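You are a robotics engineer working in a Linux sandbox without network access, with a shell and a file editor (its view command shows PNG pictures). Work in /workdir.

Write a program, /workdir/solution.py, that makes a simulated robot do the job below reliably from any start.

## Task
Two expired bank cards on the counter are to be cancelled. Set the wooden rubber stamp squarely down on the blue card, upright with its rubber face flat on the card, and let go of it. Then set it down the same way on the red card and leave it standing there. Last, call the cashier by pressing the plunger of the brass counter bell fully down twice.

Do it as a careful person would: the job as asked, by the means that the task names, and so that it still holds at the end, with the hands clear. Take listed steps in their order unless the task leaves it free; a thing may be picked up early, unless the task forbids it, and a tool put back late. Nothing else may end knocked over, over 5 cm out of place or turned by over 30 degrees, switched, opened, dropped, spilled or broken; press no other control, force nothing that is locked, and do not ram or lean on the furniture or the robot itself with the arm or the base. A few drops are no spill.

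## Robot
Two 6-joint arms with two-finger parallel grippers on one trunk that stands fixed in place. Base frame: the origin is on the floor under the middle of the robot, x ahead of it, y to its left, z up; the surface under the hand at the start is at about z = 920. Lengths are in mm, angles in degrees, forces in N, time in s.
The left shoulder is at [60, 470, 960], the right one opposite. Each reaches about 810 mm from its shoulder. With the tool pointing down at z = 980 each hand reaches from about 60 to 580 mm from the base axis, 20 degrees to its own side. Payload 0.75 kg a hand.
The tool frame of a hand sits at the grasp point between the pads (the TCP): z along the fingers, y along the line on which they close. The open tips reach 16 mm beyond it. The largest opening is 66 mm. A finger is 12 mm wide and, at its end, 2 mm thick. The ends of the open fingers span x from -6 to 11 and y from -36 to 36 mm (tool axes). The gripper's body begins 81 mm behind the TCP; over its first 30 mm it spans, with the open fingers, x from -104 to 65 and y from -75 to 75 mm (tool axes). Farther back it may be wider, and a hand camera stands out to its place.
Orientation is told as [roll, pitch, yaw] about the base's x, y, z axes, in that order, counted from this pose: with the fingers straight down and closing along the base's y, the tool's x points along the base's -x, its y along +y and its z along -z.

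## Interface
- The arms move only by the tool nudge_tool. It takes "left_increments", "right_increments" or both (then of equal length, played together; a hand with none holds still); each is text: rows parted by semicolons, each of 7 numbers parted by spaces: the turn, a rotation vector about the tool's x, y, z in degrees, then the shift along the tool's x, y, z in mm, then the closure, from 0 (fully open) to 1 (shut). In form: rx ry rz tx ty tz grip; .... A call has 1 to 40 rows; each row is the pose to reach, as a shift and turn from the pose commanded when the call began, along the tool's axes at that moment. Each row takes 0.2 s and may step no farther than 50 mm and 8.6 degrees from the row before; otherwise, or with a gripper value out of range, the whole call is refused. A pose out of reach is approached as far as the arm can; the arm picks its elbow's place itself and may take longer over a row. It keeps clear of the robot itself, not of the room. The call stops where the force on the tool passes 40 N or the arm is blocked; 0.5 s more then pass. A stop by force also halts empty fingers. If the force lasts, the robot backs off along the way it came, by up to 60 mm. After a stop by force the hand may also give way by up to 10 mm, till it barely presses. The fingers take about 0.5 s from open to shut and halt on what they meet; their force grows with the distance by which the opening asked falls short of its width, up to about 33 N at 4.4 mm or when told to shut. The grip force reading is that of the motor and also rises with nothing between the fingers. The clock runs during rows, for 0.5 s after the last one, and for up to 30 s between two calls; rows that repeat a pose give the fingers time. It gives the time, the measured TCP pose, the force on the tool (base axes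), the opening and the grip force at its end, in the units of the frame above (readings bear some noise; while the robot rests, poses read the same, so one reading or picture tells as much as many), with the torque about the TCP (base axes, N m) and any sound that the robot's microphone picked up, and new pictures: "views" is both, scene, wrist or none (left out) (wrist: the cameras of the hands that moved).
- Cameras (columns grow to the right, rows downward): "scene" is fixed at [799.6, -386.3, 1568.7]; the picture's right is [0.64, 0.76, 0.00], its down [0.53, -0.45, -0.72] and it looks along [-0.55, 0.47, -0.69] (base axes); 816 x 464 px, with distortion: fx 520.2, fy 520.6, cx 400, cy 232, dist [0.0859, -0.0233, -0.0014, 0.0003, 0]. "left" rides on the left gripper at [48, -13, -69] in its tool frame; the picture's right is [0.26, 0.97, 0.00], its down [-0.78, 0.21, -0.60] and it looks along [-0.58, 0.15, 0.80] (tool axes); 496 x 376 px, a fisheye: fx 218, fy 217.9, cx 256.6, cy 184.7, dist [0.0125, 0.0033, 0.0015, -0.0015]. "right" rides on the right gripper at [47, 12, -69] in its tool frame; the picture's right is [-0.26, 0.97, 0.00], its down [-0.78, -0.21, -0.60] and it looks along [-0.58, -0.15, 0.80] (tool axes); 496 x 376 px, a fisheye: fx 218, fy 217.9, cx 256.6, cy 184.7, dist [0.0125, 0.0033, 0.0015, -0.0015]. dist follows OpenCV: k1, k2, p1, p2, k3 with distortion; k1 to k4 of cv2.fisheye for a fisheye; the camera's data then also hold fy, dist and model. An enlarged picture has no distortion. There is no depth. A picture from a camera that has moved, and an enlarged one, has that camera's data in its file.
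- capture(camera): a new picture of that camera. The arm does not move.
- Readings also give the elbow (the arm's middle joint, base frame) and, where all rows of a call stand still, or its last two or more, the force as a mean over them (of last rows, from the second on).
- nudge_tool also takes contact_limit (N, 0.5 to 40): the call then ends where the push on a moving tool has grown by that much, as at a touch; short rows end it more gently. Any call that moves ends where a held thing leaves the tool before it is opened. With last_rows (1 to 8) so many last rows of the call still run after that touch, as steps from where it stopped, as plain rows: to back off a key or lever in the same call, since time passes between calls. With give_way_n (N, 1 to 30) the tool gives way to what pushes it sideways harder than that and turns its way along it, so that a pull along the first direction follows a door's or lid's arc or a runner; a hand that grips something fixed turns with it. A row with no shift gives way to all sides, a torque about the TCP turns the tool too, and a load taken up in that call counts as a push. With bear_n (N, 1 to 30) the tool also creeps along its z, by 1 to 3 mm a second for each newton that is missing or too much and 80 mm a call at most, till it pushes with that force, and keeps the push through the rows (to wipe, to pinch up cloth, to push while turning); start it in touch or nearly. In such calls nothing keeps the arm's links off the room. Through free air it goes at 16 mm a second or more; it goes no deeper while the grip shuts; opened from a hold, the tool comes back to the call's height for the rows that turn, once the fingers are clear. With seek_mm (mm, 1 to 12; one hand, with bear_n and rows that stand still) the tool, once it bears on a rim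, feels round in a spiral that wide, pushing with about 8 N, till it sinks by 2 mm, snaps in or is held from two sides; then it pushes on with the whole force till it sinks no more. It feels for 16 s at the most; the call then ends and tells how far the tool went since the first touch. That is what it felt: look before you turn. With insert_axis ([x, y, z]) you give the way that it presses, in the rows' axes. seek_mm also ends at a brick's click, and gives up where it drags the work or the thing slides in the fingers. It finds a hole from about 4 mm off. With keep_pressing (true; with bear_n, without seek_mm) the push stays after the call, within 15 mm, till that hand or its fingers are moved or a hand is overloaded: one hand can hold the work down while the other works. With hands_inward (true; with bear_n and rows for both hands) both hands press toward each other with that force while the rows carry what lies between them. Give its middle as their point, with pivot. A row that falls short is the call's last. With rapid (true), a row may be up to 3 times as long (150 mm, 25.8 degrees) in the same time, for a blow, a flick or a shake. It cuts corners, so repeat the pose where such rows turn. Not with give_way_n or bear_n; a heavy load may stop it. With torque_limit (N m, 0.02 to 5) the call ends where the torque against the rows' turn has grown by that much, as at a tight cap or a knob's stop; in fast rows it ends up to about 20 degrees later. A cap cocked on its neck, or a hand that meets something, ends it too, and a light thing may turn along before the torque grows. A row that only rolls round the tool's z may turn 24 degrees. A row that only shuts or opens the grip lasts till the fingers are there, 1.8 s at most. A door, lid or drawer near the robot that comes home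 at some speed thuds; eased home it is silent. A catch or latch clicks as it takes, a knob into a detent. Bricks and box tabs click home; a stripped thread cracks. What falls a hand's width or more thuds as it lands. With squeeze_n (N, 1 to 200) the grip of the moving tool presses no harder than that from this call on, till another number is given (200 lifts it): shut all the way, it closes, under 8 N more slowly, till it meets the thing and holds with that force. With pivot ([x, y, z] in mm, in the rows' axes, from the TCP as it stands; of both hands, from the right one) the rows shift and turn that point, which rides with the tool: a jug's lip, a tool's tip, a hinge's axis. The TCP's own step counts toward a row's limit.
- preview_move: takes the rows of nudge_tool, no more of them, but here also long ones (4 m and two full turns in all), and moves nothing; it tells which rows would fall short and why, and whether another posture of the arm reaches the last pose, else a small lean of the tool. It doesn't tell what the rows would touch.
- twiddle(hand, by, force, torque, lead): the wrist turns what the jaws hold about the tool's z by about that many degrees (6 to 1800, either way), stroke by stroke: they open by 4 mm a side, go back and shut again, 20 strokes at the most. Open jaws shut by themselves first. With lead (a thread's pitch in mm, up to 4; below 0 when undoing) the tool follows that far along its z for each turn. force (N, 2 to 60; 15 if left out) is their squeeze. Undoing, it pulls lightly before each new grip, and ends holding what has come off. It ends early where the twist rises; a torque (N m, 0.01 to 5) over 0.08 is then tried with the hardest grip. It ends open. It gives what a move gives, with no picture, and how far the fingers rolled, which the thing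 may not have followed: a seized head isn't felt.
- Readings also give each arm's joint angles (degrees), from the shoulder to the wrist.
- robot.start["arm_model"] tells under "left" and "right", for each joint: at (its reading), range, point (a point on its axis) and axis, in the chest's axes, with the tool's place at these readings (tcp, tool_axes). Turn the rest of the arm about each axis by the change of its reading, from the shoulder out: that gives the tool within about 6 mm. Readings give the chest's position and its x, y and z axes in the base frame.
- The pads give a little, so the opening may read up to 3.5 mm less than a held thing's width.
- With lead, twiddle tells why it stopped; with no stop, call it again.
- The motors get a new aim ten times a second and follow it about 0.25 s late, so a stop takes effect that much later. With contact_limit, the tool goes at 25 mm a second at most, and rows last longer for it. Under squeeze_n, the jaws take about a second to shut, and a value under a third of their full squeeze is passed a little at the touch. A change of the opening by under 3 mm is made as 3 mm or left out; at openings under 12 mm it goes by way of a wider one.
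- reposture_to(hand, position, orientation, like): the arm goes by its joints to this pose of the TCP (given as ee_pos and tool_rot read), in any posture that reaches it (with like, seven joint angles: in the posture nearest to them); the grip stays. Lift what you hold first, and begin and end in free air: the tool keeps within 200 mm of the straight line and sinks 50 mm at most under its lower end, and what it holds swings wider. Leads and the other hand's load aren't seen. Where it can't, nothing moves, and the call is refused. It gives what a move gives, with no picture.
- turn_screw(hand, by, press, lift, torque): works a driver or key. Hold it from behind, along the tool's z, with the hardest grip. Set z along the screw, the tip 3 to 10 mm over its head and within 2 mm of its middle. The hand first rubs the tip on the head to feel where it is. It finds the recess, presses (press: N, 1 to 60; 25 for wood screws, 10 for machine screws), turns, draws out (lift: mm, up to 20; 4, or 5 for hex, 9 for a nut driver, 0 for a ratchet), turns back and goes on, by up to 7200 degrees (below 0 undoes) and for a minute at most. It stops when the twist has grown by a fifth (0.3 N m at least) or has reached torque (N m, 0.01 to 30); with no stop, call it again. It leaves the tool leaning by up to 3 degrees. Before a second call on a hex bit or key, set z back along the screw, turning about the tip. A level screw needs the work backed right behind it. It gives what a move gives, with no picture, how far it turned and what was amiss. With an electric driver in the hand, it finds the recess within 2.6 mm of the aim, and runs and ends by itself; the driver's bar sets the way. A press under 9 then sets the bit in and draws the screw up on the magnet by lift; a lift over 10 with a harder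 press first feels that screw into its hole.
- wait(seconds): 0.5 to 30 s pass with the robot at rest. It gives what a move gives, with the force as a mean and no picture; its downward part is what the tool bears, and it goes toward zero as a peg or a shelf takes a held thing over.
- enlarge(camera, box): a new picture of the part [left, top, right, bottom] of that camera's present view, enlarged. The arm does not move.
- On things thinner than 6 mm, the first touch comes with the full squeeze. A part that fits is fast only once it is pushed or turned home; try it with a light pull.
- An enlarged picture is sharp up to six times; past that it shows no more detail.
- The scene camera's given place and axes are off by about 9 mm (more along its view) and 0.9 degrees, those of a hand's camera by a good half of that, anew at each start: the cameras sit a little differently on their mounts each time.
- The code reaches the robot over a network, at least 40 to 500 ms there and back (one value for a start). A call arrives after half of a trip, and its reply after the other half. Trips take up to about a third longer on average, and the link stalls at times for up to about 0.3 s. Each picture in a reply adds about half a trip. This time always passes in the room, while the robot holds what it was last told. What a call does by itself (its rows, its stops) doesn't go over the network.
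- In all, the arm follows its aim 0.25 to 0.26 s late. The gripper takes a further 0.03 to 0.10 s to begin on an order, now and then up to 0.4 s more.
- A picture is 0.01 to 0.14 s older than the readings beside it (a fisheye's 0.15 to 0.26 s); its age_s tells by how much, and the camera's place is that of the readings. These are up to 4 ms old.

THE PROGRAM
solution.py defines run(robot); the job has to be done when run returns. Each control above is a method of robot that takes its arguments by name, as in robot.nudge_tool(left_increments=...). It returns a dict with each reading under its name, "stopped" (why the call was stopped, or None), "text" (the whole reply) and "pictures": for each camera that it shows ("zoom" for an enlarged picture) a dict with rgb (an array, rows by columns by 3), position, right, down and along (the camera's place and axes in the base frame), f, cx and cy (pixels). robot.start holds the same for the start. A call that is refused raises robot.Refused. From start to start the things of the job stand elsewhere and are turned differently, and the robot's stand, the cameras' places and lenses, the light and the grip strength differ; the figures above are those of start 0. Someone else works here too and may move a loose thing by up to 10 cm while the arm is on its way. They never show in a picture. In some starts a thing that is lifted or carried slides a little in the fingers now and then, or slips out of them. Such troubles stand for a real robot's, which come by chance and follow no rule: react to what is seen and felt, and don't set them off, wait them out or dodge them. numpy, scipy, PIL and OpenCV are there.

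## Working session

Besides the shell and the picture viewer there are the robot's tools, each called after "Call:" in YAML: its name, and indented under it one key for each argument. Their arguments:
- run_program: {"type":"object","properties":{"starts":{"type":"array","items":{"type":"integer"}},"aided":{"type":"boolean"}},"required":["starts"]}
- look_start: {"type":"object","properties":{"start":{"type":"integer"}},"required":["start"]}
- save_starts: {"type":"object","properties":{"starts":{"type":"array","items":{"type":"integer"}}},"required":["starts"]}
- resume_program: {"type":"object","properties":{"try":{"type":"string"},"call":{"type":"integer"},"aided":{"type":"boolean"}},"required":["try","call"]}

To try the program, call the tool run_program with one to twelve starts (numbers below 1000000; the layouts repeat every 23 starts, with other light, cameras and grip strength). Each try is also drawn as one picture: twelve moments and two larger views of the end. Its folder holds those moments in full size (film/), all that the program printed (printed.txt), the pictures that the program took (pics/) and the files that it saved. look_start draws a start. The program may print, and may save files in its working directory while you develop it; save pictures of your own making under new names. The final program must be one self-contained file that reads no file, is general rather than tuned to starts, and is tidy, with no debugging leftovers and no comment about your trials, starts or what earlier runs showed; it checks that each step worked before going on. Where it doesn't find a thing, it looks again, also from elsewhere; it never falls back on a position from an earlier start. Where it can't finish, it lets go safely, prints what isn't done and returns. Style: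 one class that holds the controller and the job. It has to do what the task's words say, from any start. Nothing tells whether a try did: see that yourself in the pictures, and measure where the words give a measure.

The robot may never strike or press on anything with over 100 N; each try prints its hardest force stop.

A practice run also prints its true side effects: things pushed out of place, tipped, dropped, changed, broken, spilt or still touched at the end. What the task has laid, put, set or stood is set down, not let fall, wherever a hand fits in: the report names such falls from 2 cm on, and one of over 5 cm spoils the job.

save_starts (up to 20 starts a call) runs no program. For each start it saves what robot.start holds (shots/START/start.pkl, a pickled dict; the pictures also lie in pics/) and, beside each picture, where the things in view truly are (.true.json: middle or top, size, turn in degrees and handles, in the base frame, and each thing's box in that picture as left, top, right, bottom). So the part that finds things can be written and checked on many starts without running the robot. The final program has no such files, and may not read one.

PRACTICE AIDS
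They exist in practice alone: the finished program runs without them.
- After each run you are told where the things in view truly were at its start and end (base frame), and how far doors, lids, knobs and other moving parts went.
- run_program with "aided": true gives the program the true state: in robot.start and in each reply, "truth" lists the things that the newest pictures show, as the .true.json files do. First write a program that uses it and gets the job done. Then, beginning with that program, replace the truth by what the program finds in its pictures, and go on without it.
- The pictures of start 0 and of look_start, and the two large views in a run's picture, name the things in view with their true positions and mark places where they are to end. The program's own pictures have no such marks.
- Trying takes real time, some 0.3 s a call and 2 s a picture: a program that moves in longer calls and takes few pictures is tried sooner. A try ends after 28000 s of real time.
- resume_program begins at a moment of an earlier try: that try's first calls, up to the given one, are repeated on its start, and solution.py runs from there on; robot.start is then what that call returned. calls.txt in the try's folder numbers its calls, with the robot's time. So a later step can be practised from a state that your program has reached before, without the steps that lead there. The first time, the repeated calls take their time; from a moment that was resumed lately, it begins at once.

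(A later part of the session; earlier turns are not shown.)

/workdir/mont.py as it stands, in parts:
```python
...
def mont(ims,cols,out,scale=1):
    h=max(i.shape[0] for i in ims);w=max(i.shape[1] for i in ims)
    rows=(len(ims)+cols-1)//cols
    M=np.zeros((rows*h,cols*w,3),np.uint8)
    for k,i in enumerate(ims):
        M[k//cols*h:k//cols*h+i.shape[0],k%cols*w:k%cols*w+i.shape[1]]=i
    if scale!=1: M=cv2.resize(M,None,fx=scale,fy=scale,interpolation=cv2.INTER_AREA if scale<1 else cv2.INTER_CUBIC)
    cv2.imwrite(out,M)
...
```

```bash
cd /workdir && ls && cat src/head.py src/geom.py src/vis.py
```

```text
an1.py
an2.py
an3.py
an4.py
base.py
dev.py
mont.py
pics
runs
shots
solution.py
src
start0
t1.py
t2.py
tab.py
v
"""Stamp the blue card, then the red card, then ring the counter bell twice.

Things are found by fitting their outlines to the edges in a picture. The scene
camera gives the layout. The working hand's camera then measures each thing
against the fingers, so that the errors of the arm's readings cancel.
Poses are 4 x 4 matrices; lengths are in mm and angles in degrees.
"""
import itertools

import cv2
import numpy as np
from scipy.spatial import cKDTree
from scipy.spatial.transform import Rotation

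COUNTER_Z = 920.0
WORK_AREA = np.array([[250.0, -460.0], [640.0, 330.0]])

# The things. Each has its origin in the middle of its underside and z up.
CARD_HALF = np.array([42.8, 27.0])
BLOCK_HALF = np.array([31.0, 16.0, 9.0])
BLOCK_Z, BLOCK_ROUNDING = 12.0, 2.0
KNOB_RADIUS, KNOB_Z = 16.0, 65.0
CAP_RADIUS, CAP_Z = 13.15, 74.0
NECK = np.array([[8.9, 21.0], [7.2, 40.0], [14.0, 57.0]])
BELL_RINGS = np.array([[47.6, 0.0], [47.6, 5.0], [42.3, 10.0]])
DOME_TOP = 48.0
PLUNGER_RADIUS, PLUNGER_TOP, PLUNGER_TRAVEL = 10.75, 65.0, 7.0

# The robot.
SIDE = {"left": 1, "right": -1}
UPPER_ARM, FOREARM, WRIST_TO_TCP = 305.8, 300.0, 199.7
REACH = 580.0
JOINT_LAG = np.array([0.14, 0.48, 0.42, 0.15, 0.3, 0.17])
FULL_GAP, READY_GAP = 66.0, 56.0
HAND_POINTS = np.array(
    [(x, side * (READY_GAP / 2 + thick), z) for side in (-1, 1)
     for z, half, thick in ((16, 7, 3), (-5, 12, 12), (-30, 18, 22), (-55, 24, 30)) for x in (-half, half)]
    + [(x, y, z) for x in (-30, 15, 65) for y in (-75, -38, 0, 38, 75) for z in (-81, -115)]
    + [(x, y, z) for x in (-104, -65) for y in (-25, 25) for z in (-81, -125)]
    + [(55, y, -62) for y in (-20, 20)], float)
STAMP_POINTS = np.array([(x, y, 0) for x in (-31, -10, 10, 31) for y in (-16, 16)], float)

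# The way of working.
GRIP_DEPTH = 3.0
CARRY_HEIGHT = 24.0

# ---------------------------------------------------------------- geometry

def unit(v):
    return v / np.maximum(np.linalg.norm(v, axis=-1, keepdims=True), 1e-9)


def frame(position=(0, 0, 0), rotation=np.eye(3)):
    pose = np.eye(4)
    pose[:3, :3], pose[:3, 3] = rotation, position
    return pose


def turn(x=0.0, y=0.0, z=0.0):
    """The rotation matrix of a rotation vector."""
    return Rotation.from_rotvec([x, y, z], degrees=True).as_matrix()


def turn_of(rotation):
    return Rotation.from_matrix(rotation).as_rotvec(degrees=True)


def apply(pose, points):
    return np.asarray(points) @ pose[:3, :3].T + pose[:3, 3]


def inverse(pose):
    return np.linalg.inv(pose)


def shifted(pose, shift):
    return frame(shift) @ pose


def difference(pose, other):
    """The shift and the turn, in base axes, that lead from other to pose."""
    return np.r_[pose[:3, 3] - other[:3, 3], turn_of(pose[:3, :3] @ other[:3, :3].T)]


def changed(pose, change):
    return frame(pose[:3, 3] + change[:3], turn(*change[3:]) @ pose[:3, :3])


def yaw_of(pose):
    return np.degrees(np.arctan2(pose[1, 0], pose[0, 0]))


def tilt_of(pose):
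    return np.degrees(np.arccos(np.clip(pose[2, 2], -1, 1)))


def wrapped(angle, period=360.0):
    return (angle + period / 2) % period - period / 2


def on_counter(xy, yaw=0.0):
    return frame([xy[0], xy[1], COUNTER_Z], turn(z=yaw))


# ---------------------------------------------------------------- outlines
# An outline is an array of rows: a point, the edge's direction there, the part.

def ring(radius, z, count):
    angle = np.linspace(0, 2 * np.pi, count, endpoint=False)
    cos, sin, zero = np.cos(angle), np.sin(angle), np.zeros(count)
    return np.c_[radius * cos, radius * sin, zero + z, -sin, cos, zero]


def line(start, end, spacing=3.0):
    count = max(1, int(np.linalg.norm(end - start) / spacing))
    points = start + np.outer((np.arange(count) + 0.5) / count, end - start)
    return np.c_[points, np.tile(unit(end - start), (count, 1))]


def in_stamp(points, margin):
    radial, z = np.hypot(points[..., 0], points[..., 1]), points[..., 2]
    beyond = np.abs(points - [0, 0, BLOCK_Z]) - (BLOCK_HALF - BLOCK_ROUNDING)
    block = np.linalg.norm(np.maximum(beyond, 0), axis=-1) < BLOCK_ROUNDING + margin
    neck = radial < np.interp(z, NECK[:, 1], NECK[:, 0], left=-9, right=-9) + margin
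    knob = (np.hypot(radial, z - KNOB_Z) < KNOB_RADIUS + margin) & (z < CAP_Z + margin)
    return block | neck | knob


def in_bell(points, margin):
    radial, z = np.hypot(points[..., 0], points[..., 1]), points[..., 2]
    rim, rim_z = BELL_RINGS[-1]
    base = radial < np.interp(z, BELL_RINGS[:, 1], BELL_RINGS[:, 0], right=-9) + margin
    dome = np.hypot(radial / (rim + margin), (z - rim_z) / (DOME_TOP - rim_z + margin)) < 1
    head = (radial < PLUNGER_RADIUS + margin) & (np.abs(z - PLUNGER_TOP + 2) < 2 + margin)
    return base | dome | head


def in_sight(points, eye, solid, margin=-0.3):
    steps = np.r_[1:10:1.5, 12:120:4][:, None, None]
    return ~solid(points + steps * unit(eye - points), margin).any(axis=0)


def block_outline(eye):
    """The contour of a box with rounded edges."""
    inner, axes, pieces = BLOCK_HALF - BLOCK_ROUNDING, np.eye(3), []
    for axis, signs in itertools.product(range(3), itertools.product((-1, 1), repeat=2)):
        outward = np.insert(signs, axis, 0)
        middle = outward * inner + [0, 0, BLOCK_Z]
        normal = unit(np.cross(axes[axis], eye - middle))
        normal *= np.sign(normal @ outward)
        if (normal * outward >= 0).all():
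            middle = middle + BLOCK_ROUNDING * normal
            pieces.append(line(middle - inner * axes[axis], middle + inner * axes[axis]))
    return np.vstack(pieces)


def handle_outline(eye):
    """The rim of the knob's cap, and the contours of the knob and the neck."""
    sight = eye - [0, 0, KNOB_Z]
    sine = KNOB_RADIUS / np.linalg.norm(sight)
    across = unit(np.cross(sight, [0.01, 0, 1]))
    axes = np.array([across, np.cross(unit(sight), across), unit(sight)])
    ball = ring(KNOB_RADIUS * np.sqrt(max(1 - sine ** 2, 0)), KNOB_RADIUS * sine, 32)
    ball = np.c_[ball[:, :3] @ axes + [0, 0, KNOB_Z], ball[:, 3:] @ axes]
    pieces = [ring(CAP_RADIUS, CAP_Z, 32), ball[(ball[:, 2] > NECK[-1, 1]) & (ball[:, 2] < CAP_Z)]]
    for (r0, z0), (r1, z1) in zip(NECK, NECK[1:]):
        cosine = (r0 + (r1 - r0) / (z1 - z0) * (eye[2] - z0)) / max(np.hypot(*eye[:2]), 1)
        for side in (-1, 1) if abs(cosine) < 0.9 else ():
            angle = np.arctan2(eye[1], eye[0]) + side * np.arccos(cosine)
            out = np.array([np.cos(angle), np.sin(angle), 0])
            pieces.append(line(r0 * out + [0, 0, z0], r1 * out + [0, 0, z1], 4.0))
    return np.vstack(pieces)


def outline(kind, eye):
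    """The edges of a thing that show from eye, all in the thing's own frame."""
    if kind == "stamp":
        parts, solid = [block_outline(eye), handle_outline(eye)], in_stamp
    elif kind == "bell":
        parts = [np.vstack([ring(radius, z, 40) for radius, z in BELL_RINGS]),
                 np.vstack([ring(PLUNGER_RADIUS, PLUNGER_TOP - drop, 24) for drop in (0, 4)])]
        solid = in_bell
    else:
        corners = np.array([[1, 1, 0], [-1, 1, 0], [-1, -1, 0], [1, -1, 0]]) * np.r_[CARD_HALF, 0]
        sides = [line(corners[i - 1], corners[i]) for i in range(4)]
        parts, solid = [np.vstack(sides[0::2]), np.vstack(sides[1::2])], None
    rows = np.vstack([np.c_[part, np.full(len(part), i)] for i, part in enumerate(parts)])
    return rows[in_sight(rows[:, :3], eye, solid)] if solid else rows


# ---------------------------------------------------------------- pictures

def camera_pose(picture):
    axes = np.c_[picture["right"], picture["down"], picture["along"]]
    return frame(picture["position"], turn(*turn_of(axes)))


def lens(picture):
    """The camera matrix, the distortion and the OpenCV module that handles them."""
    matrix = np.array([[picture["f"], 0, picture["cx"]],
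                       [0, picture.get("fy", picture["f"]), picture["cy"]], [0, 0, 1]])
    module = cv2.fisheye if picture.get("model") == "fisheye" else cv2
    return matrix, np.array(picture.get("dist", np.zeros(4)), float), module


def pixels_of(picture, local_points):
    matrix, dist, module = lens(picture)
    points = np.array(local_points, float).reshape(-1, 1, 3)
    points[..., 2] = np.maximum(points[..., 2], 1.0)
    return module.projectPoints(points, np.zeros(3), np.zeros(3), matrix, dist)[0][:, 0]


def rays_of(picture, pixels):
    matrix, dist, module = lens(picture)
    flat = module.undistortPoints(np.array(pixels, float).reshape(-1, 1, 2), matrix, dist)[:, 0]
    return unit(np.c_[flat, np.ones(len(flat))])


def chart(local_points, f):
    """Stereographic picture coordinates, which serve for every kind of lens."""
    rays = unit(local_points)
    return 2 * f * rays[..., :2] / (1 + rays[..., 2:])


def edge_keys(spots, ahead):
    """Place and direction of edges as points whose distance tells how alike they are."""
    angle = 2 * np.arctan2(*(ahead - spots).T[::-1])
    return np.c_[spots, 10 * np.cos(angle), 10 * np.sin(angle)]


def make_view(picture, pose):
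    """A picture with its camera's pose and its colour edges, found to a part of a pixel."""
    lab = cv2.cvtColor(picture["rgb"].astype(np.float32) / 255, cv2.COLOR_RGB2Lab)
    smooth = cv2.GaussianBlur(lab, (0, 0), 1.0)
    gx, gy = (cv2.Sobel(smooth, cv2.CV_32F, *order, scale=1 / 8) for order in ((1, 0), (0, 1)))
    xx, yy, xy = (gx * gx).sum(2), (gy * gy).sum(2), (gx * gy).sum(2)
    strength = np.sqrt(np.hypot(xx - yy, 2 * xy))
    angle = 0.5 * np.arctan2(*(cv2.GaussianBlur(m, (0, 0), 1.0) for m in (2 * xy, xx - yy)))
    nx, ny = np.cos(angle), np.sin(angle)
    row, column = np.indices(strength.shape, dtype=np.float32)
    before, after = (cv2.remap(strength, column + s * nx, row + s * ny, cv2.INTER_LINEAR)
                     for s in (-1, 1))
    floor = np.clip(EDGE_K * np.percentile(strength[lab[..., 0] >= lab[..., 0].mean()], 40), EDGE_MIN, 2.0)
    peak = (strength > before) & (strength >= after) & (strength > floor)
    peak &= np.hypot(column - picture["cx"], row - picture["cy"]) < (
        1.1 * picture["f"] if picture.get("model") == "fisheye" else np.inf)
    peak[:2] = peak[-2:] = peak[:, :2] = peak[:, -2:] = False
    peak[0, 0] = not peak.any()
    offset = 0.5 * (after - before)[peak] / np.maximum((2 * strength - before - after)[peak], 1e-6)
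    normal = np.c_[nx[peak], ny[peak]]
    pixels = np.c_[column[peak], row[peak]] + np.clip(offset, -1, 1)[:, None] * normal
    rays, ahead = rays_of(picture, pixels), rays_of(picture, pixels + normal[:, ::-1] * [-1, 1])
    keys = edge_keys(chart(rays, picture["f"]), chart(ahead, picture["f"]))
    return dict(picture, pose=pose, lab=smooth, rays=rays, ahead=ahead, tree=cKDTree(keys))


def search(view, kind, area, rests, count=4):
    """Likely poses of a thing on the counter: its outline slides over the edges, seen from above.

    area holds two corners; rests are the ways the thing may lie, as poses at the origin.
    """
    eye, bins, step = view["pose"][:3, 3] - [0, 0, COUNTER_Z], 12, 2.0

    def dropped(rays):
        return eye[:2] + rays[:, :2] * eye[2] / np.maximum(-rays[:, 2:], 1e-3)

    def direction(rays, ahead):
        along = dropped(ahead) - dropped(rays)
        return np.arctan2(along[:, 1], along[:, 0]) * bins / np.pi

    corners = area + [[-55], [55]]
    corners = np.r_[corners, eye[:2] + (corners - eye[:2]) * eye[2] / max(eye[2] - 78, eye[2] / 2)]
    origin, size = corners.min(0), np.ceil(np.ptp(corners, axis=0)).astype(int)
    rays, ahead = (view[key] @ view["pose"][:3, :3].T for key in ("rays", "ahead"))
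    cells, angles = np.rint(dropped(rays) - origin).astype(int), direction(rays, ahead)
    within = ((cells > 5) & (cells < size - 6)).all(1)
    nearness = np.empty((bins, *size), np.float32)
    for k in range(bins):
        blank = np.ones(size, np.uint8)
        blank[tuple(cells[within & (np.abs(wrapped(angles - k, bins)) < 1.1)].T)] = 0
        nearness[k] = np.exp(-0.5 * (np.minimum(cv2.distanceTransform(blank, cv2.DIST_L2, 3), 20) / 2.0) ** 2)
        nearness[k] -= 0.7 * cv2.blur(nearness[k], (41, 41))

    xs, ys = (np.arange(low, high, step) for low, high in area.T)
    scores = np.zeros((len(rests), len(xs), len(ys)), np.float32)
    tiles = [np.array_split(np.arange(len(v)), int(np.ptp(v) / (0.45 * eye[2])) + 1) for v in (xs, ys)]
    for (k, rest), i, j in itertools.product(enumerate(rests), *tiles):
        middle = np.array([xs[i].mean(), ys[j].mean(), 0])
        pose = shifted(rest, middle)
        edges = outline(kind, apply(inverse(pose), eye))[::2]
        rays = apply(pose, edges[:, :3]) - eye
        which = np.rint(direction(rays, rays + edges[:, 3:6] @ pose[:3, :3].T)).astype(int) % bins
        spot, gain = dropped(rays) - origin, eye[2] / np.maximum(-rays[:, 2:], 1)
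        u, v = (np.clip(np.rint(spot[:, [a]] + gain * (grid - middle[a])), 0, size[a] - 1).astype(int)
                for a, grid in enumerate((xs[i], ys[j])))
        scores[k, i[0]:i[-1] + 1, j[0]:j[-1] + 1] = nearness[
            which[:, None, None], u[:, :, None], v[:, None, :]].mean(0)

    best, poses = scores.max(0), []
    for _ in range(count):
        i, j = np.unravel_index(best.argmax(), best.shape)
        poses.append(shifted(rests[scores[:, i, j].argmax()], [xs[i], ys[j], COUNTER_Z]))
        best[max(i - 3, 0):i + 4, max(j - 3, 0):j + 4] = -1
    return poses


def fit(view, kind, guess, doubt, stamp=None):
    """Fit a thing's outline to the edges near a guessed pose.

    doubt is how far the guess may be off (three shifts, three turns); stamp is the pose of the
    stamp if that may hide the thing. Gives the pose and, for each of the outline's two parts,
    the share that lies on edges.
    """
    pose, f, to_camera = guess, view["f"], inverse(view["pose"])
    eye = view["pose"][:3, 3]
    pixels_per_mm = f / np.linalg.norm(guess[:3, 3] - eye)
    for width in (4.0, 2.5, 1.5, 0.8, 0.4, 0.2):
        width = max(width * pixels_per_mm, 0.8)
        edges = outline(kind, apply(inverse(pose), eye))
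        if stamp is not None:
            edges = edges[in_sight(apply(inverse(stamp) @ pose, edges[:, :3]),
                                   apply(inverse(stamp), eye), in_stamp, 2.0)]
        if len(edges) < 10:
            return guess, np.zeros(2)
        for _ in range(3):
            points = apply(pose, edges[:, :3])
            spots = chart(apply(to_camera, points), f)
            ahead = chart(apply(to_camera @ pose, edges[:, :3] + 0.1 * edges[:, 3:6]), f)
            keys = edge_keys(spots, ahead)
            apart = view["tree"].data[view["tree"].query(keys)[1]] - keys
            normal = unit(ahead - spots)[:, ::-1] * [-1, 1]
            miss = (apart[:, :2] * normal).sum(1)
            alike = (np.hypot(*apart[:, 2:].T) < 7) & (np.hypot(*apart[:, :2].T) < np.abs(miss) + 1 + width)
            weight = alike / (1 + (miss / width) ** 2) ** 2 / max(width, 1.5) ** 2
            slope = np.stack([((chart(apply(to_camera, points + 0.1 * axis), f) - spots) * normal).sum(1)
                              for axis in np.eye(3)], axis=1) / 0.1
            slope = np.c_[slope, np.radians(np.cross(points - pose[:3, 3], slope))]
            prior = 1 / np.square(doubt)
            pose = changed(pose, np.linalg.solve(slope.T * weight @ slope + np.diag(prior),
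                                                 slope.T * weight @ miss - prior * difference(pose, guess)))
    hit = alike & (np.abs(miss) < max(1.0, 0.5 * pixels_per_mm))
    return pose, np.array([hit[edges[:, 6] == part].sum() / max((edges[:, 6] == part).sum(), 8)
                           for part in (0, 1)])

EDGE_K=3.0
EDGE_MIN=0.8
```

```bash
cd /workdir && cat src/kin.py src/data.py dev.py mont.py an3.py an4.py t1.py t2.py
```

```text
# ---------------------------------------------------------------- the arms

def tool_rotation(heading, lean):
    """Fingers down, then leaned so that they point toward the heading."""
    return turn(z=heading) @ turn(y=180 - lean)


def knob_grip(heading, lean):
    """A tool pose on the knob, in the stamp's frame."""
    return backed(frame([0, 0, KNOB_Z], tool_rotation(heading, lean)), -GRIP_DEPTH)


def backed(tool, distance):
    return tool @ frame([0, 0, -distance])


def wrist_of(tool):
    return tool[:3, 3] - WRIST_TO_TCP * tool[:3, 2]


def joints_of(shoulder, tool):
    """Waist, rise of the upper arm, bend of the elbow, and the wrist's roll, pitch and spin."""
    wrist = wrist_of(tool) - shoulder
    span = np.clip(np.linalg.norm(wrist), 50, UPPER_ARM + FOREARM - 4)
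    at_shoulder, at_wrist = (np.arccos((near ** 2 + span ** 2 - far ** 2) / (2 * near * span))
                             for near, far in ((UPPER_ARM, FOREARM), (FOREARM, UPPER_ARM)))
    waist, rise, bend = np.degrees([np.arctan2(wrist[1], wrist[0]),
                                    np.arcsin(unit(wrist)[2]) + at_shoulder, at_shoulder + at_wrist])
    m = (turn(z=waist) @ turn(y=bend - rise)).T @ tool[:3, :3] @ turn(y=-90)
    return np.r_[waist, rise, bend, np.degrees([np.arctan2(m[1, 0], -m[2, 0]), np.arccos(np.clip(m[0, 0], -1, 1)),
                                                np.arctan2(m[0, 1], m[0, 2])])]


def tool_of(shoulder, joints):
    waist, rise, bend, roll, pitch, spin = joints
    upper = turn(z=waist) @ turn(y=-rise)
    fore = upper @ turn(y=bend)
    wrist = frame(shoulder + UPPER_ARM * upper[:, 0] + FOREARM * fore[:, 0],
                  fore @ turn(x=roll) @ turn(y=pitch) @ turn(x=spin) @ turn(y=90))
    return backed(wrist, -WRIST_TO_TCP)


def strain(shoulder, tool, slack=0.0):
    """How awkward a tool pose is for the arm; infinite where it is not to be used."""
    span = np.linalg.norm(wrist_of(tool) - shoulder)
    if not 250 < span < REACH + 15 * slack:
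        return np.inf
    roll, pitch, spin = joints_of(shoulder, tool)[3:]
    if max(abs(roll) - 80, 25 - pitch, pitch - 115, abs(spin) - 150) > 10 * slack:
        return np.inf
    return (max(span - 520, 0) / 25) ** 2 + (roll / 30) ** 2 + (spin / 80) ** 2 + (max(45 - pitch, 0) / 15) ** 2


def eased(count):
    """Shares of a way for count rows, slow at both ends."""
    return (1 - np.cos(np.pi * np.arange(1, count + 1) / count)) / 2

import pickle
np.set_printoptions(suppress=True,precision=1,linewidth=200)
class J:
    def __init__(self,robot):
        self.robot=robot; self.readings=dict(robot.start); self.log=[('start',None,robot.start)]
        self.shoulder={h:np.array(robot.start['arm_model'][h]['point'][1])+robot.start['chest position'] for h in SIDE}
        self.lag={h:np.zeros(6) for h in SIDE}; self.gap={h:66. for h in SIDE}; self.true={}; self.note('start',None,robot.start)
    def note(self,tag,h,r):
        self.readings.update(r); self.log.append((tag,h,dict(self.readings,pictures=r.get('pictures',{}))))
        cards=[t for t in r['truth'] if t['name']=='bank card']
        for t in r['truth']:
            c=t['centre']
            if t['name']=='rubber stamp': self.true['stamp']=frame([c[0],c[1],c[2]-39],turn(z=t['yaw'])); self.tilt=t['tilt']
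            if t['name']=='counter bell': self.true['bell']=on_counter(c)
        if len(cards)==2:
            for n,t in zip(('blue','red'),cards): self.true[n]=on_counter(t['centre'],t['yaw'])
        self.log[-1][2]['true']=dict(self.true,tilt=self.tilt)
    def tool(self,h):
        return frame(self.readings[h+'_ee_pos'],Rotation.from_euler('xyz',self.readings[h+'_tool_rot'],degrees=True).as_matrix()@turn(y=180))
    def follow(self,h,path,tag='',pressing=False,hold=1,**kw):
        S=self.shoulder[h]; q0=joints_of(S,self.tool(h)); lag=self.lag[h].copy()
        base=inverse(tool_of(S,q0+lag)); rows=[]; anchor=q0.copy(); way=np.zeros(6)
        for T in path:
            q=joints_of(S,T); m=np.abs(q-anchor)>0.12
            way[m]=np.sign(q-anchor)[m]; anchor[m]=q[m]
            lag=np.where(way!=0,way*JOINT_LAG,np.clip(lag,-JOINT_LAG,JOINT_LAG))
            rel=base@tool_of(S,q+lag); rows.append(np.r_[turn_of(rel[:3,:3]),rel[:3,3],1-self.gap[h]/66])
        rows+=rows[-1:]*hold
        r=self.robot.nudge_tool(**{h+'_increments':';'.join(' '.join('%.3f'%v for v in x) for x in rows)},**kw)
        self.note(tag,h,r); q1=joints_of(S,self.tool(h))
        self.lag[h]=np.where((q1-q0)*way>0.1,way*JOINT_LAG,np.clip(q+lag-q1,-JOINT_LAG,JOINT_LAG))
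        print(tag,h,r['time_s'],self.tool(h)[:3,3],'err',difference(self.tool(h),T),'lag',np.round((q+lag-q1)*way*10,1),'F',r[h+'_contact_force'],'gap',r[h+'_finger_gap'],'stamp',self.true['stamp'][:3,3],round(yaw_of(self.true['stamp'])),self.tilt,r['stopped'] or '',r.get('heard',''))
    def move(self,h,T,tag,speed=20,joint=False,**kw):
        T0=self.tool(h); d=difference(T,T0); S=self.shoulder[h]
        n=int(min(38,1.6*max(np.linalg.norm(d[:3])/speed,np.linalg.norm(d[3:])/6.5)+1))
        q0,q1=joints_of(S,T0),joints_of(S,T)
        self.follow(h,[tool_of(S,q0+s*(q1-q0)) if joint else changed(T0,d*s) for s in eased(n)],tag,**kw)
    def grip(self,h,gap,tag):
        g0=self.gap[h]; self.gap[h]=gap
        r=self.robot.nudge_tool(**{h+'_increments':';'.join('0 0 0 0 0 0 %.3f'%(1-g/66) for g in np.linspace(self.readings[h+'_finger_gap'],gap,7)[1:].clip(0,66))})
        self.note(tag,h,r); print(tag,r[h+'_finger_gap'],r[h+'_grasp_force'],'stamp',self.true['stamp'][:3,3],round(yaw_of(self.true['stamp'])),self.tilt,r['stopped'])
    def reachable(self,h,T):
        w=wrist_of(T)-self.shoulder[h]; r=np.hypot(*w[:2]); over=r-np.sqrt(585**2-w[2]**2)
        return shifted(T,np.r_[-w[:2]/r*max(over,0),0])
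    def look(self,h,tag,plain=False):
        if plain: self.note(tag,h,self.robot.capture(camera=h))
        self.note(tag,h,self.robot.enlarge(camera=h,box=[146,0,366,220]))
def run(robot):
    j=J(robot)
    try:
        for h in SIDE:
            T=j.tool(h); j.move(h,frame([215,T[1,3],max(T[2,3],1100)],T[:3,:3]),'back',30)
            j.move(h,frame([215,350*SIDE[h],1110],tool_rotation(-35*SIDE[h],10)),'home',35,joint=True,views='both')
        p=robot.start['pictures']['scene']
        for n,T in list(j.true.items()):
            q=apply(inverse(camera_pose(p)),T[:3,3]+[0,0,30 if n in('stamp','bell') else 0]); u,v=pixels_of(p,q)[0]; r=70*p['f']/q[2]
            j.note(n,'scene',robot.enlarge(camera='scene',box=[int(max(u-r,0)),int(max(v-r,0)),int(min(u+r,816)),int(min(v+r,464))]))
        for colour in ('blue','red'):
            best=[]
            for h,a,l,fl in itertools.product(SIDE,range(0,360,10),range(0,50,5),(0,180)):
                G=knob_grip(a,l); c=strain(j.shoulder[h],j.true['stamp']@G)
                if c<np.inf: best.append((c+strain(j.shoulder[h],j.true[colour]@frame(rotation=turn(z=fl))@G)+((l-18)/10)**2,h,a,l,fl))
            c,h,a,l,fl=min(best); print('PLAN',colour,min(best)); G=knob_grip(a,l)
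            if c==np.inf: return
            j.gap[h]=56
            j.move(h,j.reachable(h,backed(j.true['stamp']@G,95)),'hover',35,joint=True); j.look(h,'stamp',True)
            j.move(h,backed(j.true['stamp']@G,48),'pre',15); j.look(h,'stamp')
            j.move(h,backed(j.true['stamp']@G,46),'pre',15)
            j.move(h,j.true['stamp']@G,'at',10); j.look(h,'stamp')
            j.grip(h,0,'shut')
            T=j.tool(h); G=inverse(j.true['stamp'])@T
            j.move(h,shifted(T,[0,0,40]),'lift',10); j.look(h,'held')
            goal=lambda: j.true[colour]@frame(rotation=turn(z=fl))@G
            j.move(h,shifted(goal(),[0,0,40]),'carry',15); j.look(h,'held '+colour,True)
            j.move(h,shifted(goal(),[0,0,20]),'low',8); j.look(h,'held '+colour)
            for z in (6,3,0,-3,-6):
                j.move(h,shifted(goal(),[0,0,z]),'down',5)
                if j.true['stamp'][2,3]<=921: break
            j.look(h,'held '+colour)
            j.grip(h,56,'open'); j.move(h,j.reachable(h,backed(j.tool(h),95)),'away',15); j.look(h,'on '+colour,True)
            print('RESULT',difference(j.true['stamp'],j.true[colour]))
            j.move(h,frame([215,350*SIDE[h],1110],tool_rotation(-35*SIDE[h],10)),'home',35,joint=True)
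        h='left'; top=j.true['bell'][:3,3]+[0,0,65]; v=top-j.shoulder[h]; a=np.degrees(np.arctan2(v[1],v[0]))
        c,l=min((strain(j.shoulder[h],backed(frame(top,tool_rotation(a,l)),30))+(l/15)**2,l) for l in range(0,50,5)); print('BELL',c,l)
        j.gap[h]=0
        j.move(h,j.reachable(h,backed(frame(top+[0,0,80],tool_rotation(a,l)),16)),'hover',35,joint=True); j.look(h,'bell',True)
        j.move(h,backed(frame(top+[0,0,25],tool_rotation(a,l)),16),'pre',15); j.look(h,'bell')
    finally: pickle.dump(j.log,open('log.pkl','wb'))
import pickle,json,glob,time,sys
for _f in ('head','geom','vis','kin'): exec(open(f'/workdir/src/{_f}.py').read())
from mont import mont
np.set_printoptions(suppress=True,precision=2,linewidth=170)
def draw(view,kind,pose,im=None,col=(0,255,0),s=2,edges=False):
    if im is None:
        im=cv2.resize(view['rgb'][...,::-1],None,fx=s,fy=s,interpolation=cv2.INTER_CUBIC)
        if edges:
            for u,v in (pixels_of(view,view['rays']*100)+.5)*s: im[int(np.clip(v,0,im.shape[0]-1)),int(np.clip(u,0,im.shape[1]-1))]=(255,0,0)
    e=outline(kind,apply(inverse(pose),view['pose'][:3,3]))
    for u,v in (pixels_of(view,apply(inverse(view['pose'])@pose,e[:,:3]))+.5)*s: cv2.circle(im,(int(u),int(v)),1+(s>1),col,-1)
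    return im
def truths(things):
    out={};cards=['blue','red']
    for t in things:
        c=t['centre']
        if t['name']=='rubber stamp': out['stamp']=frame([c[0],c[1],c[2]-39],turn(z=t['yaw'])); out['tilt']=t['tilt']
        if t['name']=='bank card': out[cards.pop(0)]=on_counter(c,t['yaw'])
        if t['name']=='counter bell': out['bell']=on_counter(c)
    return out
UP=[frame(rotation=turn(z=a)) for a in np.arange(0,180,7.5)]
import sys,cv2,numpy as np
def mont(ims,cols,out,scale=1):
    h=max(i.shape[0] for i in ims);w=max(i.shape[1] for i in ims)
    rows=(len(ims)+cols-1)//cols
    M=np.zeros((rows*h,cols*w,3),np.uint8)
    for k,i in enumerate(ims):
        M[k//cols*h:k//cols*h+i.shape[0],k%cols*w:k%cols*w+i.shape[1]]=i
    if scale!=1: M=cv2.resize(M,None,fx=scale,fy=scale,interpolation=cv2.INTER_AREA if scale<1 else cv2.INTER_CUBIC)
    cv2.imwrite(out,M)
if __name__=='__main__':
    out,cols,scale=sys.argv[1],int(sys.argv[2]),float(sys.argv[3])
    ims=[]
    for f in sys.argv[4:]:
        i=cv2.imread(f); cv2.putText(i,f[-34:],(3,14),0,0.5,(0,255,255),1); ims.append(i)
    mont(ims,cols,out,scale)
from dev import *
S={'left':np.array([60,470,960.]),'right':np.array([60,-470,960.])}
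def tool(r,h): return frame(r[h+'_ee_pos'],Rotation.from_euler('xyz',r[h+'_tool_rot'],degrees=True).as_matrix()@turn(y=180))
def tau(r,h):
    q=joints_of(S[h],tool(r,h)); T=tool_of(S[h],q)
    J=np.array([(wrist_of(tool_of(S[h],q+0.01*e))-wrist_of(T))/np.radians(.01) for e in np.eye(6)])
    return q,J@r[h+'_contact_force']/1000
if __name__=='__main__':
    log=pickle.load(open('runs/004_start0/log.pkl','rb'))
    print(np.array([tau(r,'right')[1][:3] for tag,r in log[1:34] if tag!='wait']).T.round(1))
from an3 import *
import io,contextlib,os
import matplotlib; matplotlib.use('Agg'); import matplotlib.pyplot as plt
D=[]
for d in sorted(glob.glob('/workdir/runs/005_*')):
    if '19' in d: continue
    log=pickle.load(open(d+'/log.pkl','rb')); calls=[]
    class R:
        start=log[0][2]; i=1
        def nxt(s,**k): s.i+=1; calls.append((k,log[s.i])); return log[s.i][2]
        nudge_tool=enlarge=capture=nxt
    g={}; exec(open(d+'/solution.py').read(),g); os.chdir('/tmp')
    with contextlib.redirect_stdout(io.StringIO()): g['run'](R())
    cmd={h:frame(R.start[h+'_ee_pos'],turn(y=180)) for h in S}
    for k,(tag,h,r) in calls:
        if h in S and h+'_increments' in k:
            rows=np.array([x.split() for x in k[h+'_increments'].split(';')],float)
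            Q=np.array([joints_of(S[h],cmd[h])]+[joints_of(S[h],cmd[h]@frame(x[3:6],turn(*x[:3]))) for x in rows])
            cmd[h]=cmd[h]@frame(rows[-1,3:6],turn(*rows[-1,:3]))
            q,t=tau(r,h); D.append((d[-8:],tag,h,Q,q,t,r[h+'_contact_force'],r[h+'_wrist_torque'],difference(tool(r,h),cmd[h])))
os.chdir('/workdir'); pickle.dump(D,open('lag.pkl','wb'))
for x in D:
    if x[0].endswith('t10'): print(x[1],x[2][0],'dq',(x[3][-1]-x[3][0])[[0,1,2,4]].round(1),'lag',(x[3][-1]-x[4]).round(1),'tau',x[5][:3].round(1),'e',x[8][:3].round(0))
from dev import *
log=pickle.load(open('runs/003_start0/log.pkl','rb'))
ims=[]
for k,kind in ((1,'stamp'),(2,'bell'),(8,'stamp'),(10,'stamp')):
    p=log[k][1]['pictures']['zoom']; T=truths(log[k][1]['truth'])[kind]
    t=time.time(); v=make_view(p,camera_pose(p)); t1=time.time()
    c=search(v,kind,T[:2,3]+np.array([[-60],[60]]),UP if kind!='bell' else UP[:1]); t2=time.time()
    res=[fit(v,kind,g,[10,10,10,4,4,10]) for g in c]
    print(k,len(v['rays']),'times',t1-t,t2-t1,time.time()-t2)
    for (P,q),g in zip(res,c): print('  ',difference(g,T),difference(P,T),q)
    P=max(res,key=lambda r:r[1].sum())[0]
    im=draw(v,kind,P,edges=True); ims.append(im[80:900,400:1200] if k<3 else im[150:970,150:950])
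mont(ims,2,'v/a.png',0.9)
from dev import *
S={'left':np.array([60,470,960.]),'right':np.array([60,-470,960.])}
T=frame([400,-100,1000],tool_rotation(20,15)); print(np.abs(tool_of(S['right'],joints_of(S['right'],T))-T).max())
for i in range(23):
    t=truths(json.load(open(f'shots/{i}/pics/000_scene.true.json'))['things']); out=[]
    for A,B in ((t['stamp'],t['blue']),(t['blue'],t['red'])):
        best=[]
        for h,a,l,fl in itertools.product(SIDE,range(0,360,10),range(0,50,5),(0,180)):
            G=knob_grip(a,l); c=strain(S[h],A@G)
            if c<np.inf: best.append((round(c+strain(S[h],B@frame(rotation=turn(z=fl))@G)+((l-18)/10)**2,1).__float__(),h,int(wrapped(a+yaw_of(A))),int(wrapped(a+fl+yaw_of(B))),l))
        out.append(min(best))
    print(i,out)
```

```bash
cd /workdir && sed -i '/matplotlib/d' an4.py && python3 an4.py
```

```text
back l dq [-7.7  8.4 12.7 -4.7] lag [ 0.1  1.8  1.  -0.2 -1.1 -0.1] tau [ 0.3 -3.1 -1.3] e [ 1. -3. -8.]
home l dq [ 31.6  52.3  59.2 -18.2] lag [-0.5  0.4  0.8  0.3 -1.1 -0.3] tau [-0.4 -1.5 -1.8] e [-1.  1.  2.]
back r dq [12.  10.7 12.9 -2.6] lag [-0.1  1.5  0.9  0.3 -0.9  0.1] tau [-0.3 -2.5 -1.9] e [ 2.  3. -4.]
home r dq [-24.5  32.6  33.5 -11.8] lag [ 0.5  0.4  0.8 -0.1 -1.1  0.4] tau [ 0.3 -1.5 -2.1] e [ 0. -2.  3.]
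hover r dq [ 24.7 -57.5 -50.3 -15.6] lag [-0.1 -0.4 -0.7  0.2 -0.7 -0. ] tau [-0.6  2.2  1.7] e [-2. -4. -1.]
pre r dq [-1.3 -2.6  4.9 -7.1] lag [-0.   0.1  0.8  0.4 -1.2 -0. ] tau [ 0.3  2.6 -1.5] e [ 0. -2.  3.]
pre r dq [ 0.6  1.5  1.  -0.8] lag [ 0.2  1.6  1.2 -0.1 -1.4  0.2] tau [-0.1 -1.5 -0.9] e [ 2.  0. -9.]
at r dq [-0.8 -4.5  2.2 -6.1] lag [-0.1 -0.3  0.4  0.  -1.2  0.1] tau [-0.4  2.9 -1.8] e [-1. -2.  5.]
shut r dq [0. 0. 0. 0.] lag [-0.  -0.3  0.1  0.  -0.6  0.2] tau [0.1 2.6 0.4] e [-1. -2.  3.]
lift r dq [-0.   1.5 -7.6  7.9] lag [-0.1  1.4  0.8  0.3 -1.3 -0.3] tau [-0.2 -1.1  2.4] e [  0.  -0. -10.]
carry r dq [-10.2  15.2  24.   -8.2] lag [-0.1  1.6  0.3  0.3 -0.7 -0.3] tau [ 0.2 -3.3 -1.5] e [  0.   1. -13.]
low r dq [ 0.1 -0.   2.  -2.5] lag [-0.1  1.6  0.6  0.1 -1.2 -0.2] tau [-0.2 -2.5 -2.2] e [ -0.   0. -11.]
down r dq [ 0.1 -1.5  2.2 -2.9] lag [ 0.1  0.   0.5  0.2 -1.2 -0.1] tau [ 0.   1.8 -2.1] e [-0. -2.  2.]
down r dq [ 0.1 -0.7  0.4 -0.6] lag [ 0.2 -0.5  0.2 -0.3 -0.8  0.5] tau [-0.4  1.9 -1.6] e [-1. -2.  5.]
down r dq [ 0.1 -0.7  0.1 -0.2] lag [ 0.  -0.6  0.2  0.3 -0.8  0.1] tau [-0.5  2.1 -1.9] e [-1. -2.  5.]
down r dq [-0.5 -0.3  0.4 -0.6] lag [-0.3 -0.8  0.5  0.3 -0.9 -0.3] tau [ 0.3  3.6 -3.4] e [-2.  0.  8.]
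down r dq [ 0.5 -0.4  0.6 -0.7] lag [ 0.1 -1.2  0.7 -0.1 -0.6 -0.7] tau [-0.8  4.  -3.1] e [ 1.  1. 14.]
open r dq [0. 0. 0. 0.] lag [ 0.  -0.3  0.2  0.2 -0.7 -0.1] tau [-0.3  1.6 -0.4] e [-1. -1.  3.]
away r dq [-2.   9.3 -6.9 15.1] lag [-0.1  1.5 -0.3 -0.  -0.4  0.4] tau [ 0.7 -3.6  2.6] e [ -0.   1. -14.]
home r dq [-10.2  41.1  27.2  22.4] lag [-0.2  0.3  0.7  0.2 -0.5 -0.1] tau [-0.3 -2.  -1.1] e [0. 0. 3.]
hover r dq [ 18.1 -47.9 -37.9 -13.7] lag [ 0.  -0.3 -0.7 -0.1 -0.6 -0. ] tau [0.1 1.7 1.8] e [-3. -4. -2.]
pre r dq [-1.  -2.   6.3 -7.8] lag [-0.  -0.3  0.5 -0.2 -1.1  0.1] tau [ 0.3  2.3 -2. ] e [-2. -1.  5.]
pre r dq [ 0.5 -0.   0.7 -0.9] lag [ 0.2 -0.3  0.1 -0.  -0.7  0.1] tau [-0.1  1.8 -0.9] e [-0. -3.  3.]
at r dq [-0.8 -3.4  3.3 -6.6] lag [-0.3 -0.6  0.   0.2 -0.6  0.1] tau [ 0.1  2.2 -2.2] e [-3. -0.  5.]
shut r dq [0. 0. 0. 0.] lag [-0.3 -0.3  0.   0.2 -0.8 -0.2] tau [0.3 2.6 0.8] e [-3. -1.  2.]
lift r dq [ 0.   2.1 -6.9  7.8] lag [-0.2  1.7 -0.5  0.4 -0.5 -0.5] tau [ 0.1 -4.2  2.9] e [ -1.  -1. -17.]
carry r dq [-18.   13.2  18.   -4.3] lag [-0.   1.5  0.7  0.3 -0.8 -0. ] tau [ 0.3 -3.5 -0.8] e [ 2.  1. -7.]
low r dq [ 0.9 -1.6  3.3 -4.3] lag [ 0.  -0.   0.7  0.  -1.3 -0.1] tau [-0.4  0.8 -1.9] e [-1. -1.  3.]
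down r dq [-0.5 -1.2  1.9 -2.8] lag [-0.2 -0.7  0.3  0.5 -0.9 -0.4] tau [ 0.1  2.  -1.8] e [-2. -1.  6.]
down r dq [ 0.1 -0.7  0.1 -0.2] lag [ 0.  -0.6  0.1  0.3 -0.8 -0.2] tau [0.1 0.8 0.6] e [-2. -2.  4.]
down r dq [ 0.3 -0.1  0.2 -0.5] lag [ 0.2 -0.7  0.3  0.  -1.2 -0.1] tau [-0.5  2.7 -0.9] e [-2. -3.  6.]
down r dq [ 0.1 -0.3  0.5 -0.9] lag [ 0.  -0.9  0.6  0.2 -1.1 -0.4] tau [-0.   3.9 -3.6] e [-1. -1.  9.]
open r dq [0. 0. 0. 0.] lag [ 0.1 -0.7  0.2  0.  -0.7  0.3] tau [ 0.4  2.2 -2. ] e [-1. -2.  5.]
away r dq [ -1.6   7.9 -10.2  17. ] lag [ 0.   1.3 -0.2 -0.2 -0.5  0.6] tau [ 0.3 -3.6  2.7] e [ -0.   0. -10.]
home r dq [ 3.3 33.7 20.6 17.1] lag [ 0.4  0.1  0.4 -0.2 -0.5  0.4] tau [-0.4 -2.  -1.2] e [ 0. -1.  2.]
hover l dq [ -9.  -73.6 -73.5 -24.1] lag [-0.1 -0.3 -0.1 -0.1 -1.1  0.1] tau [0.4 2.  1.4] e [-2.  4.  0.]
pre l dq [  0.6   3.7  16.2 -12.9] lag [-0.1  2.3  1.   0.2 -1.5 -0.2] tau [ 0.  -3.6 -1.4] e [  1.  -1. -21.]
```

```bash
cd /workdir && cat > an5.py <<'E'
from an3 import *
log=pickle.load(open('runs/005_start10/log.pkl','rb'))
ims=[]
for tag,h,r in log:
    if 'zoom' in r.get('pictures',{}) and h!='scene':
        im=r['pictures']['zoom']['rgb'][...,::-1].copy(); cv2.putText(im,tag+' '+h,(3,14),0,0.6,(0,255,255),2); ims.append(im)
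print(len(ims))
mont(ims[:18],6,'v/a.png',0.6)
E
python3 an5.py
```

```text
18
```

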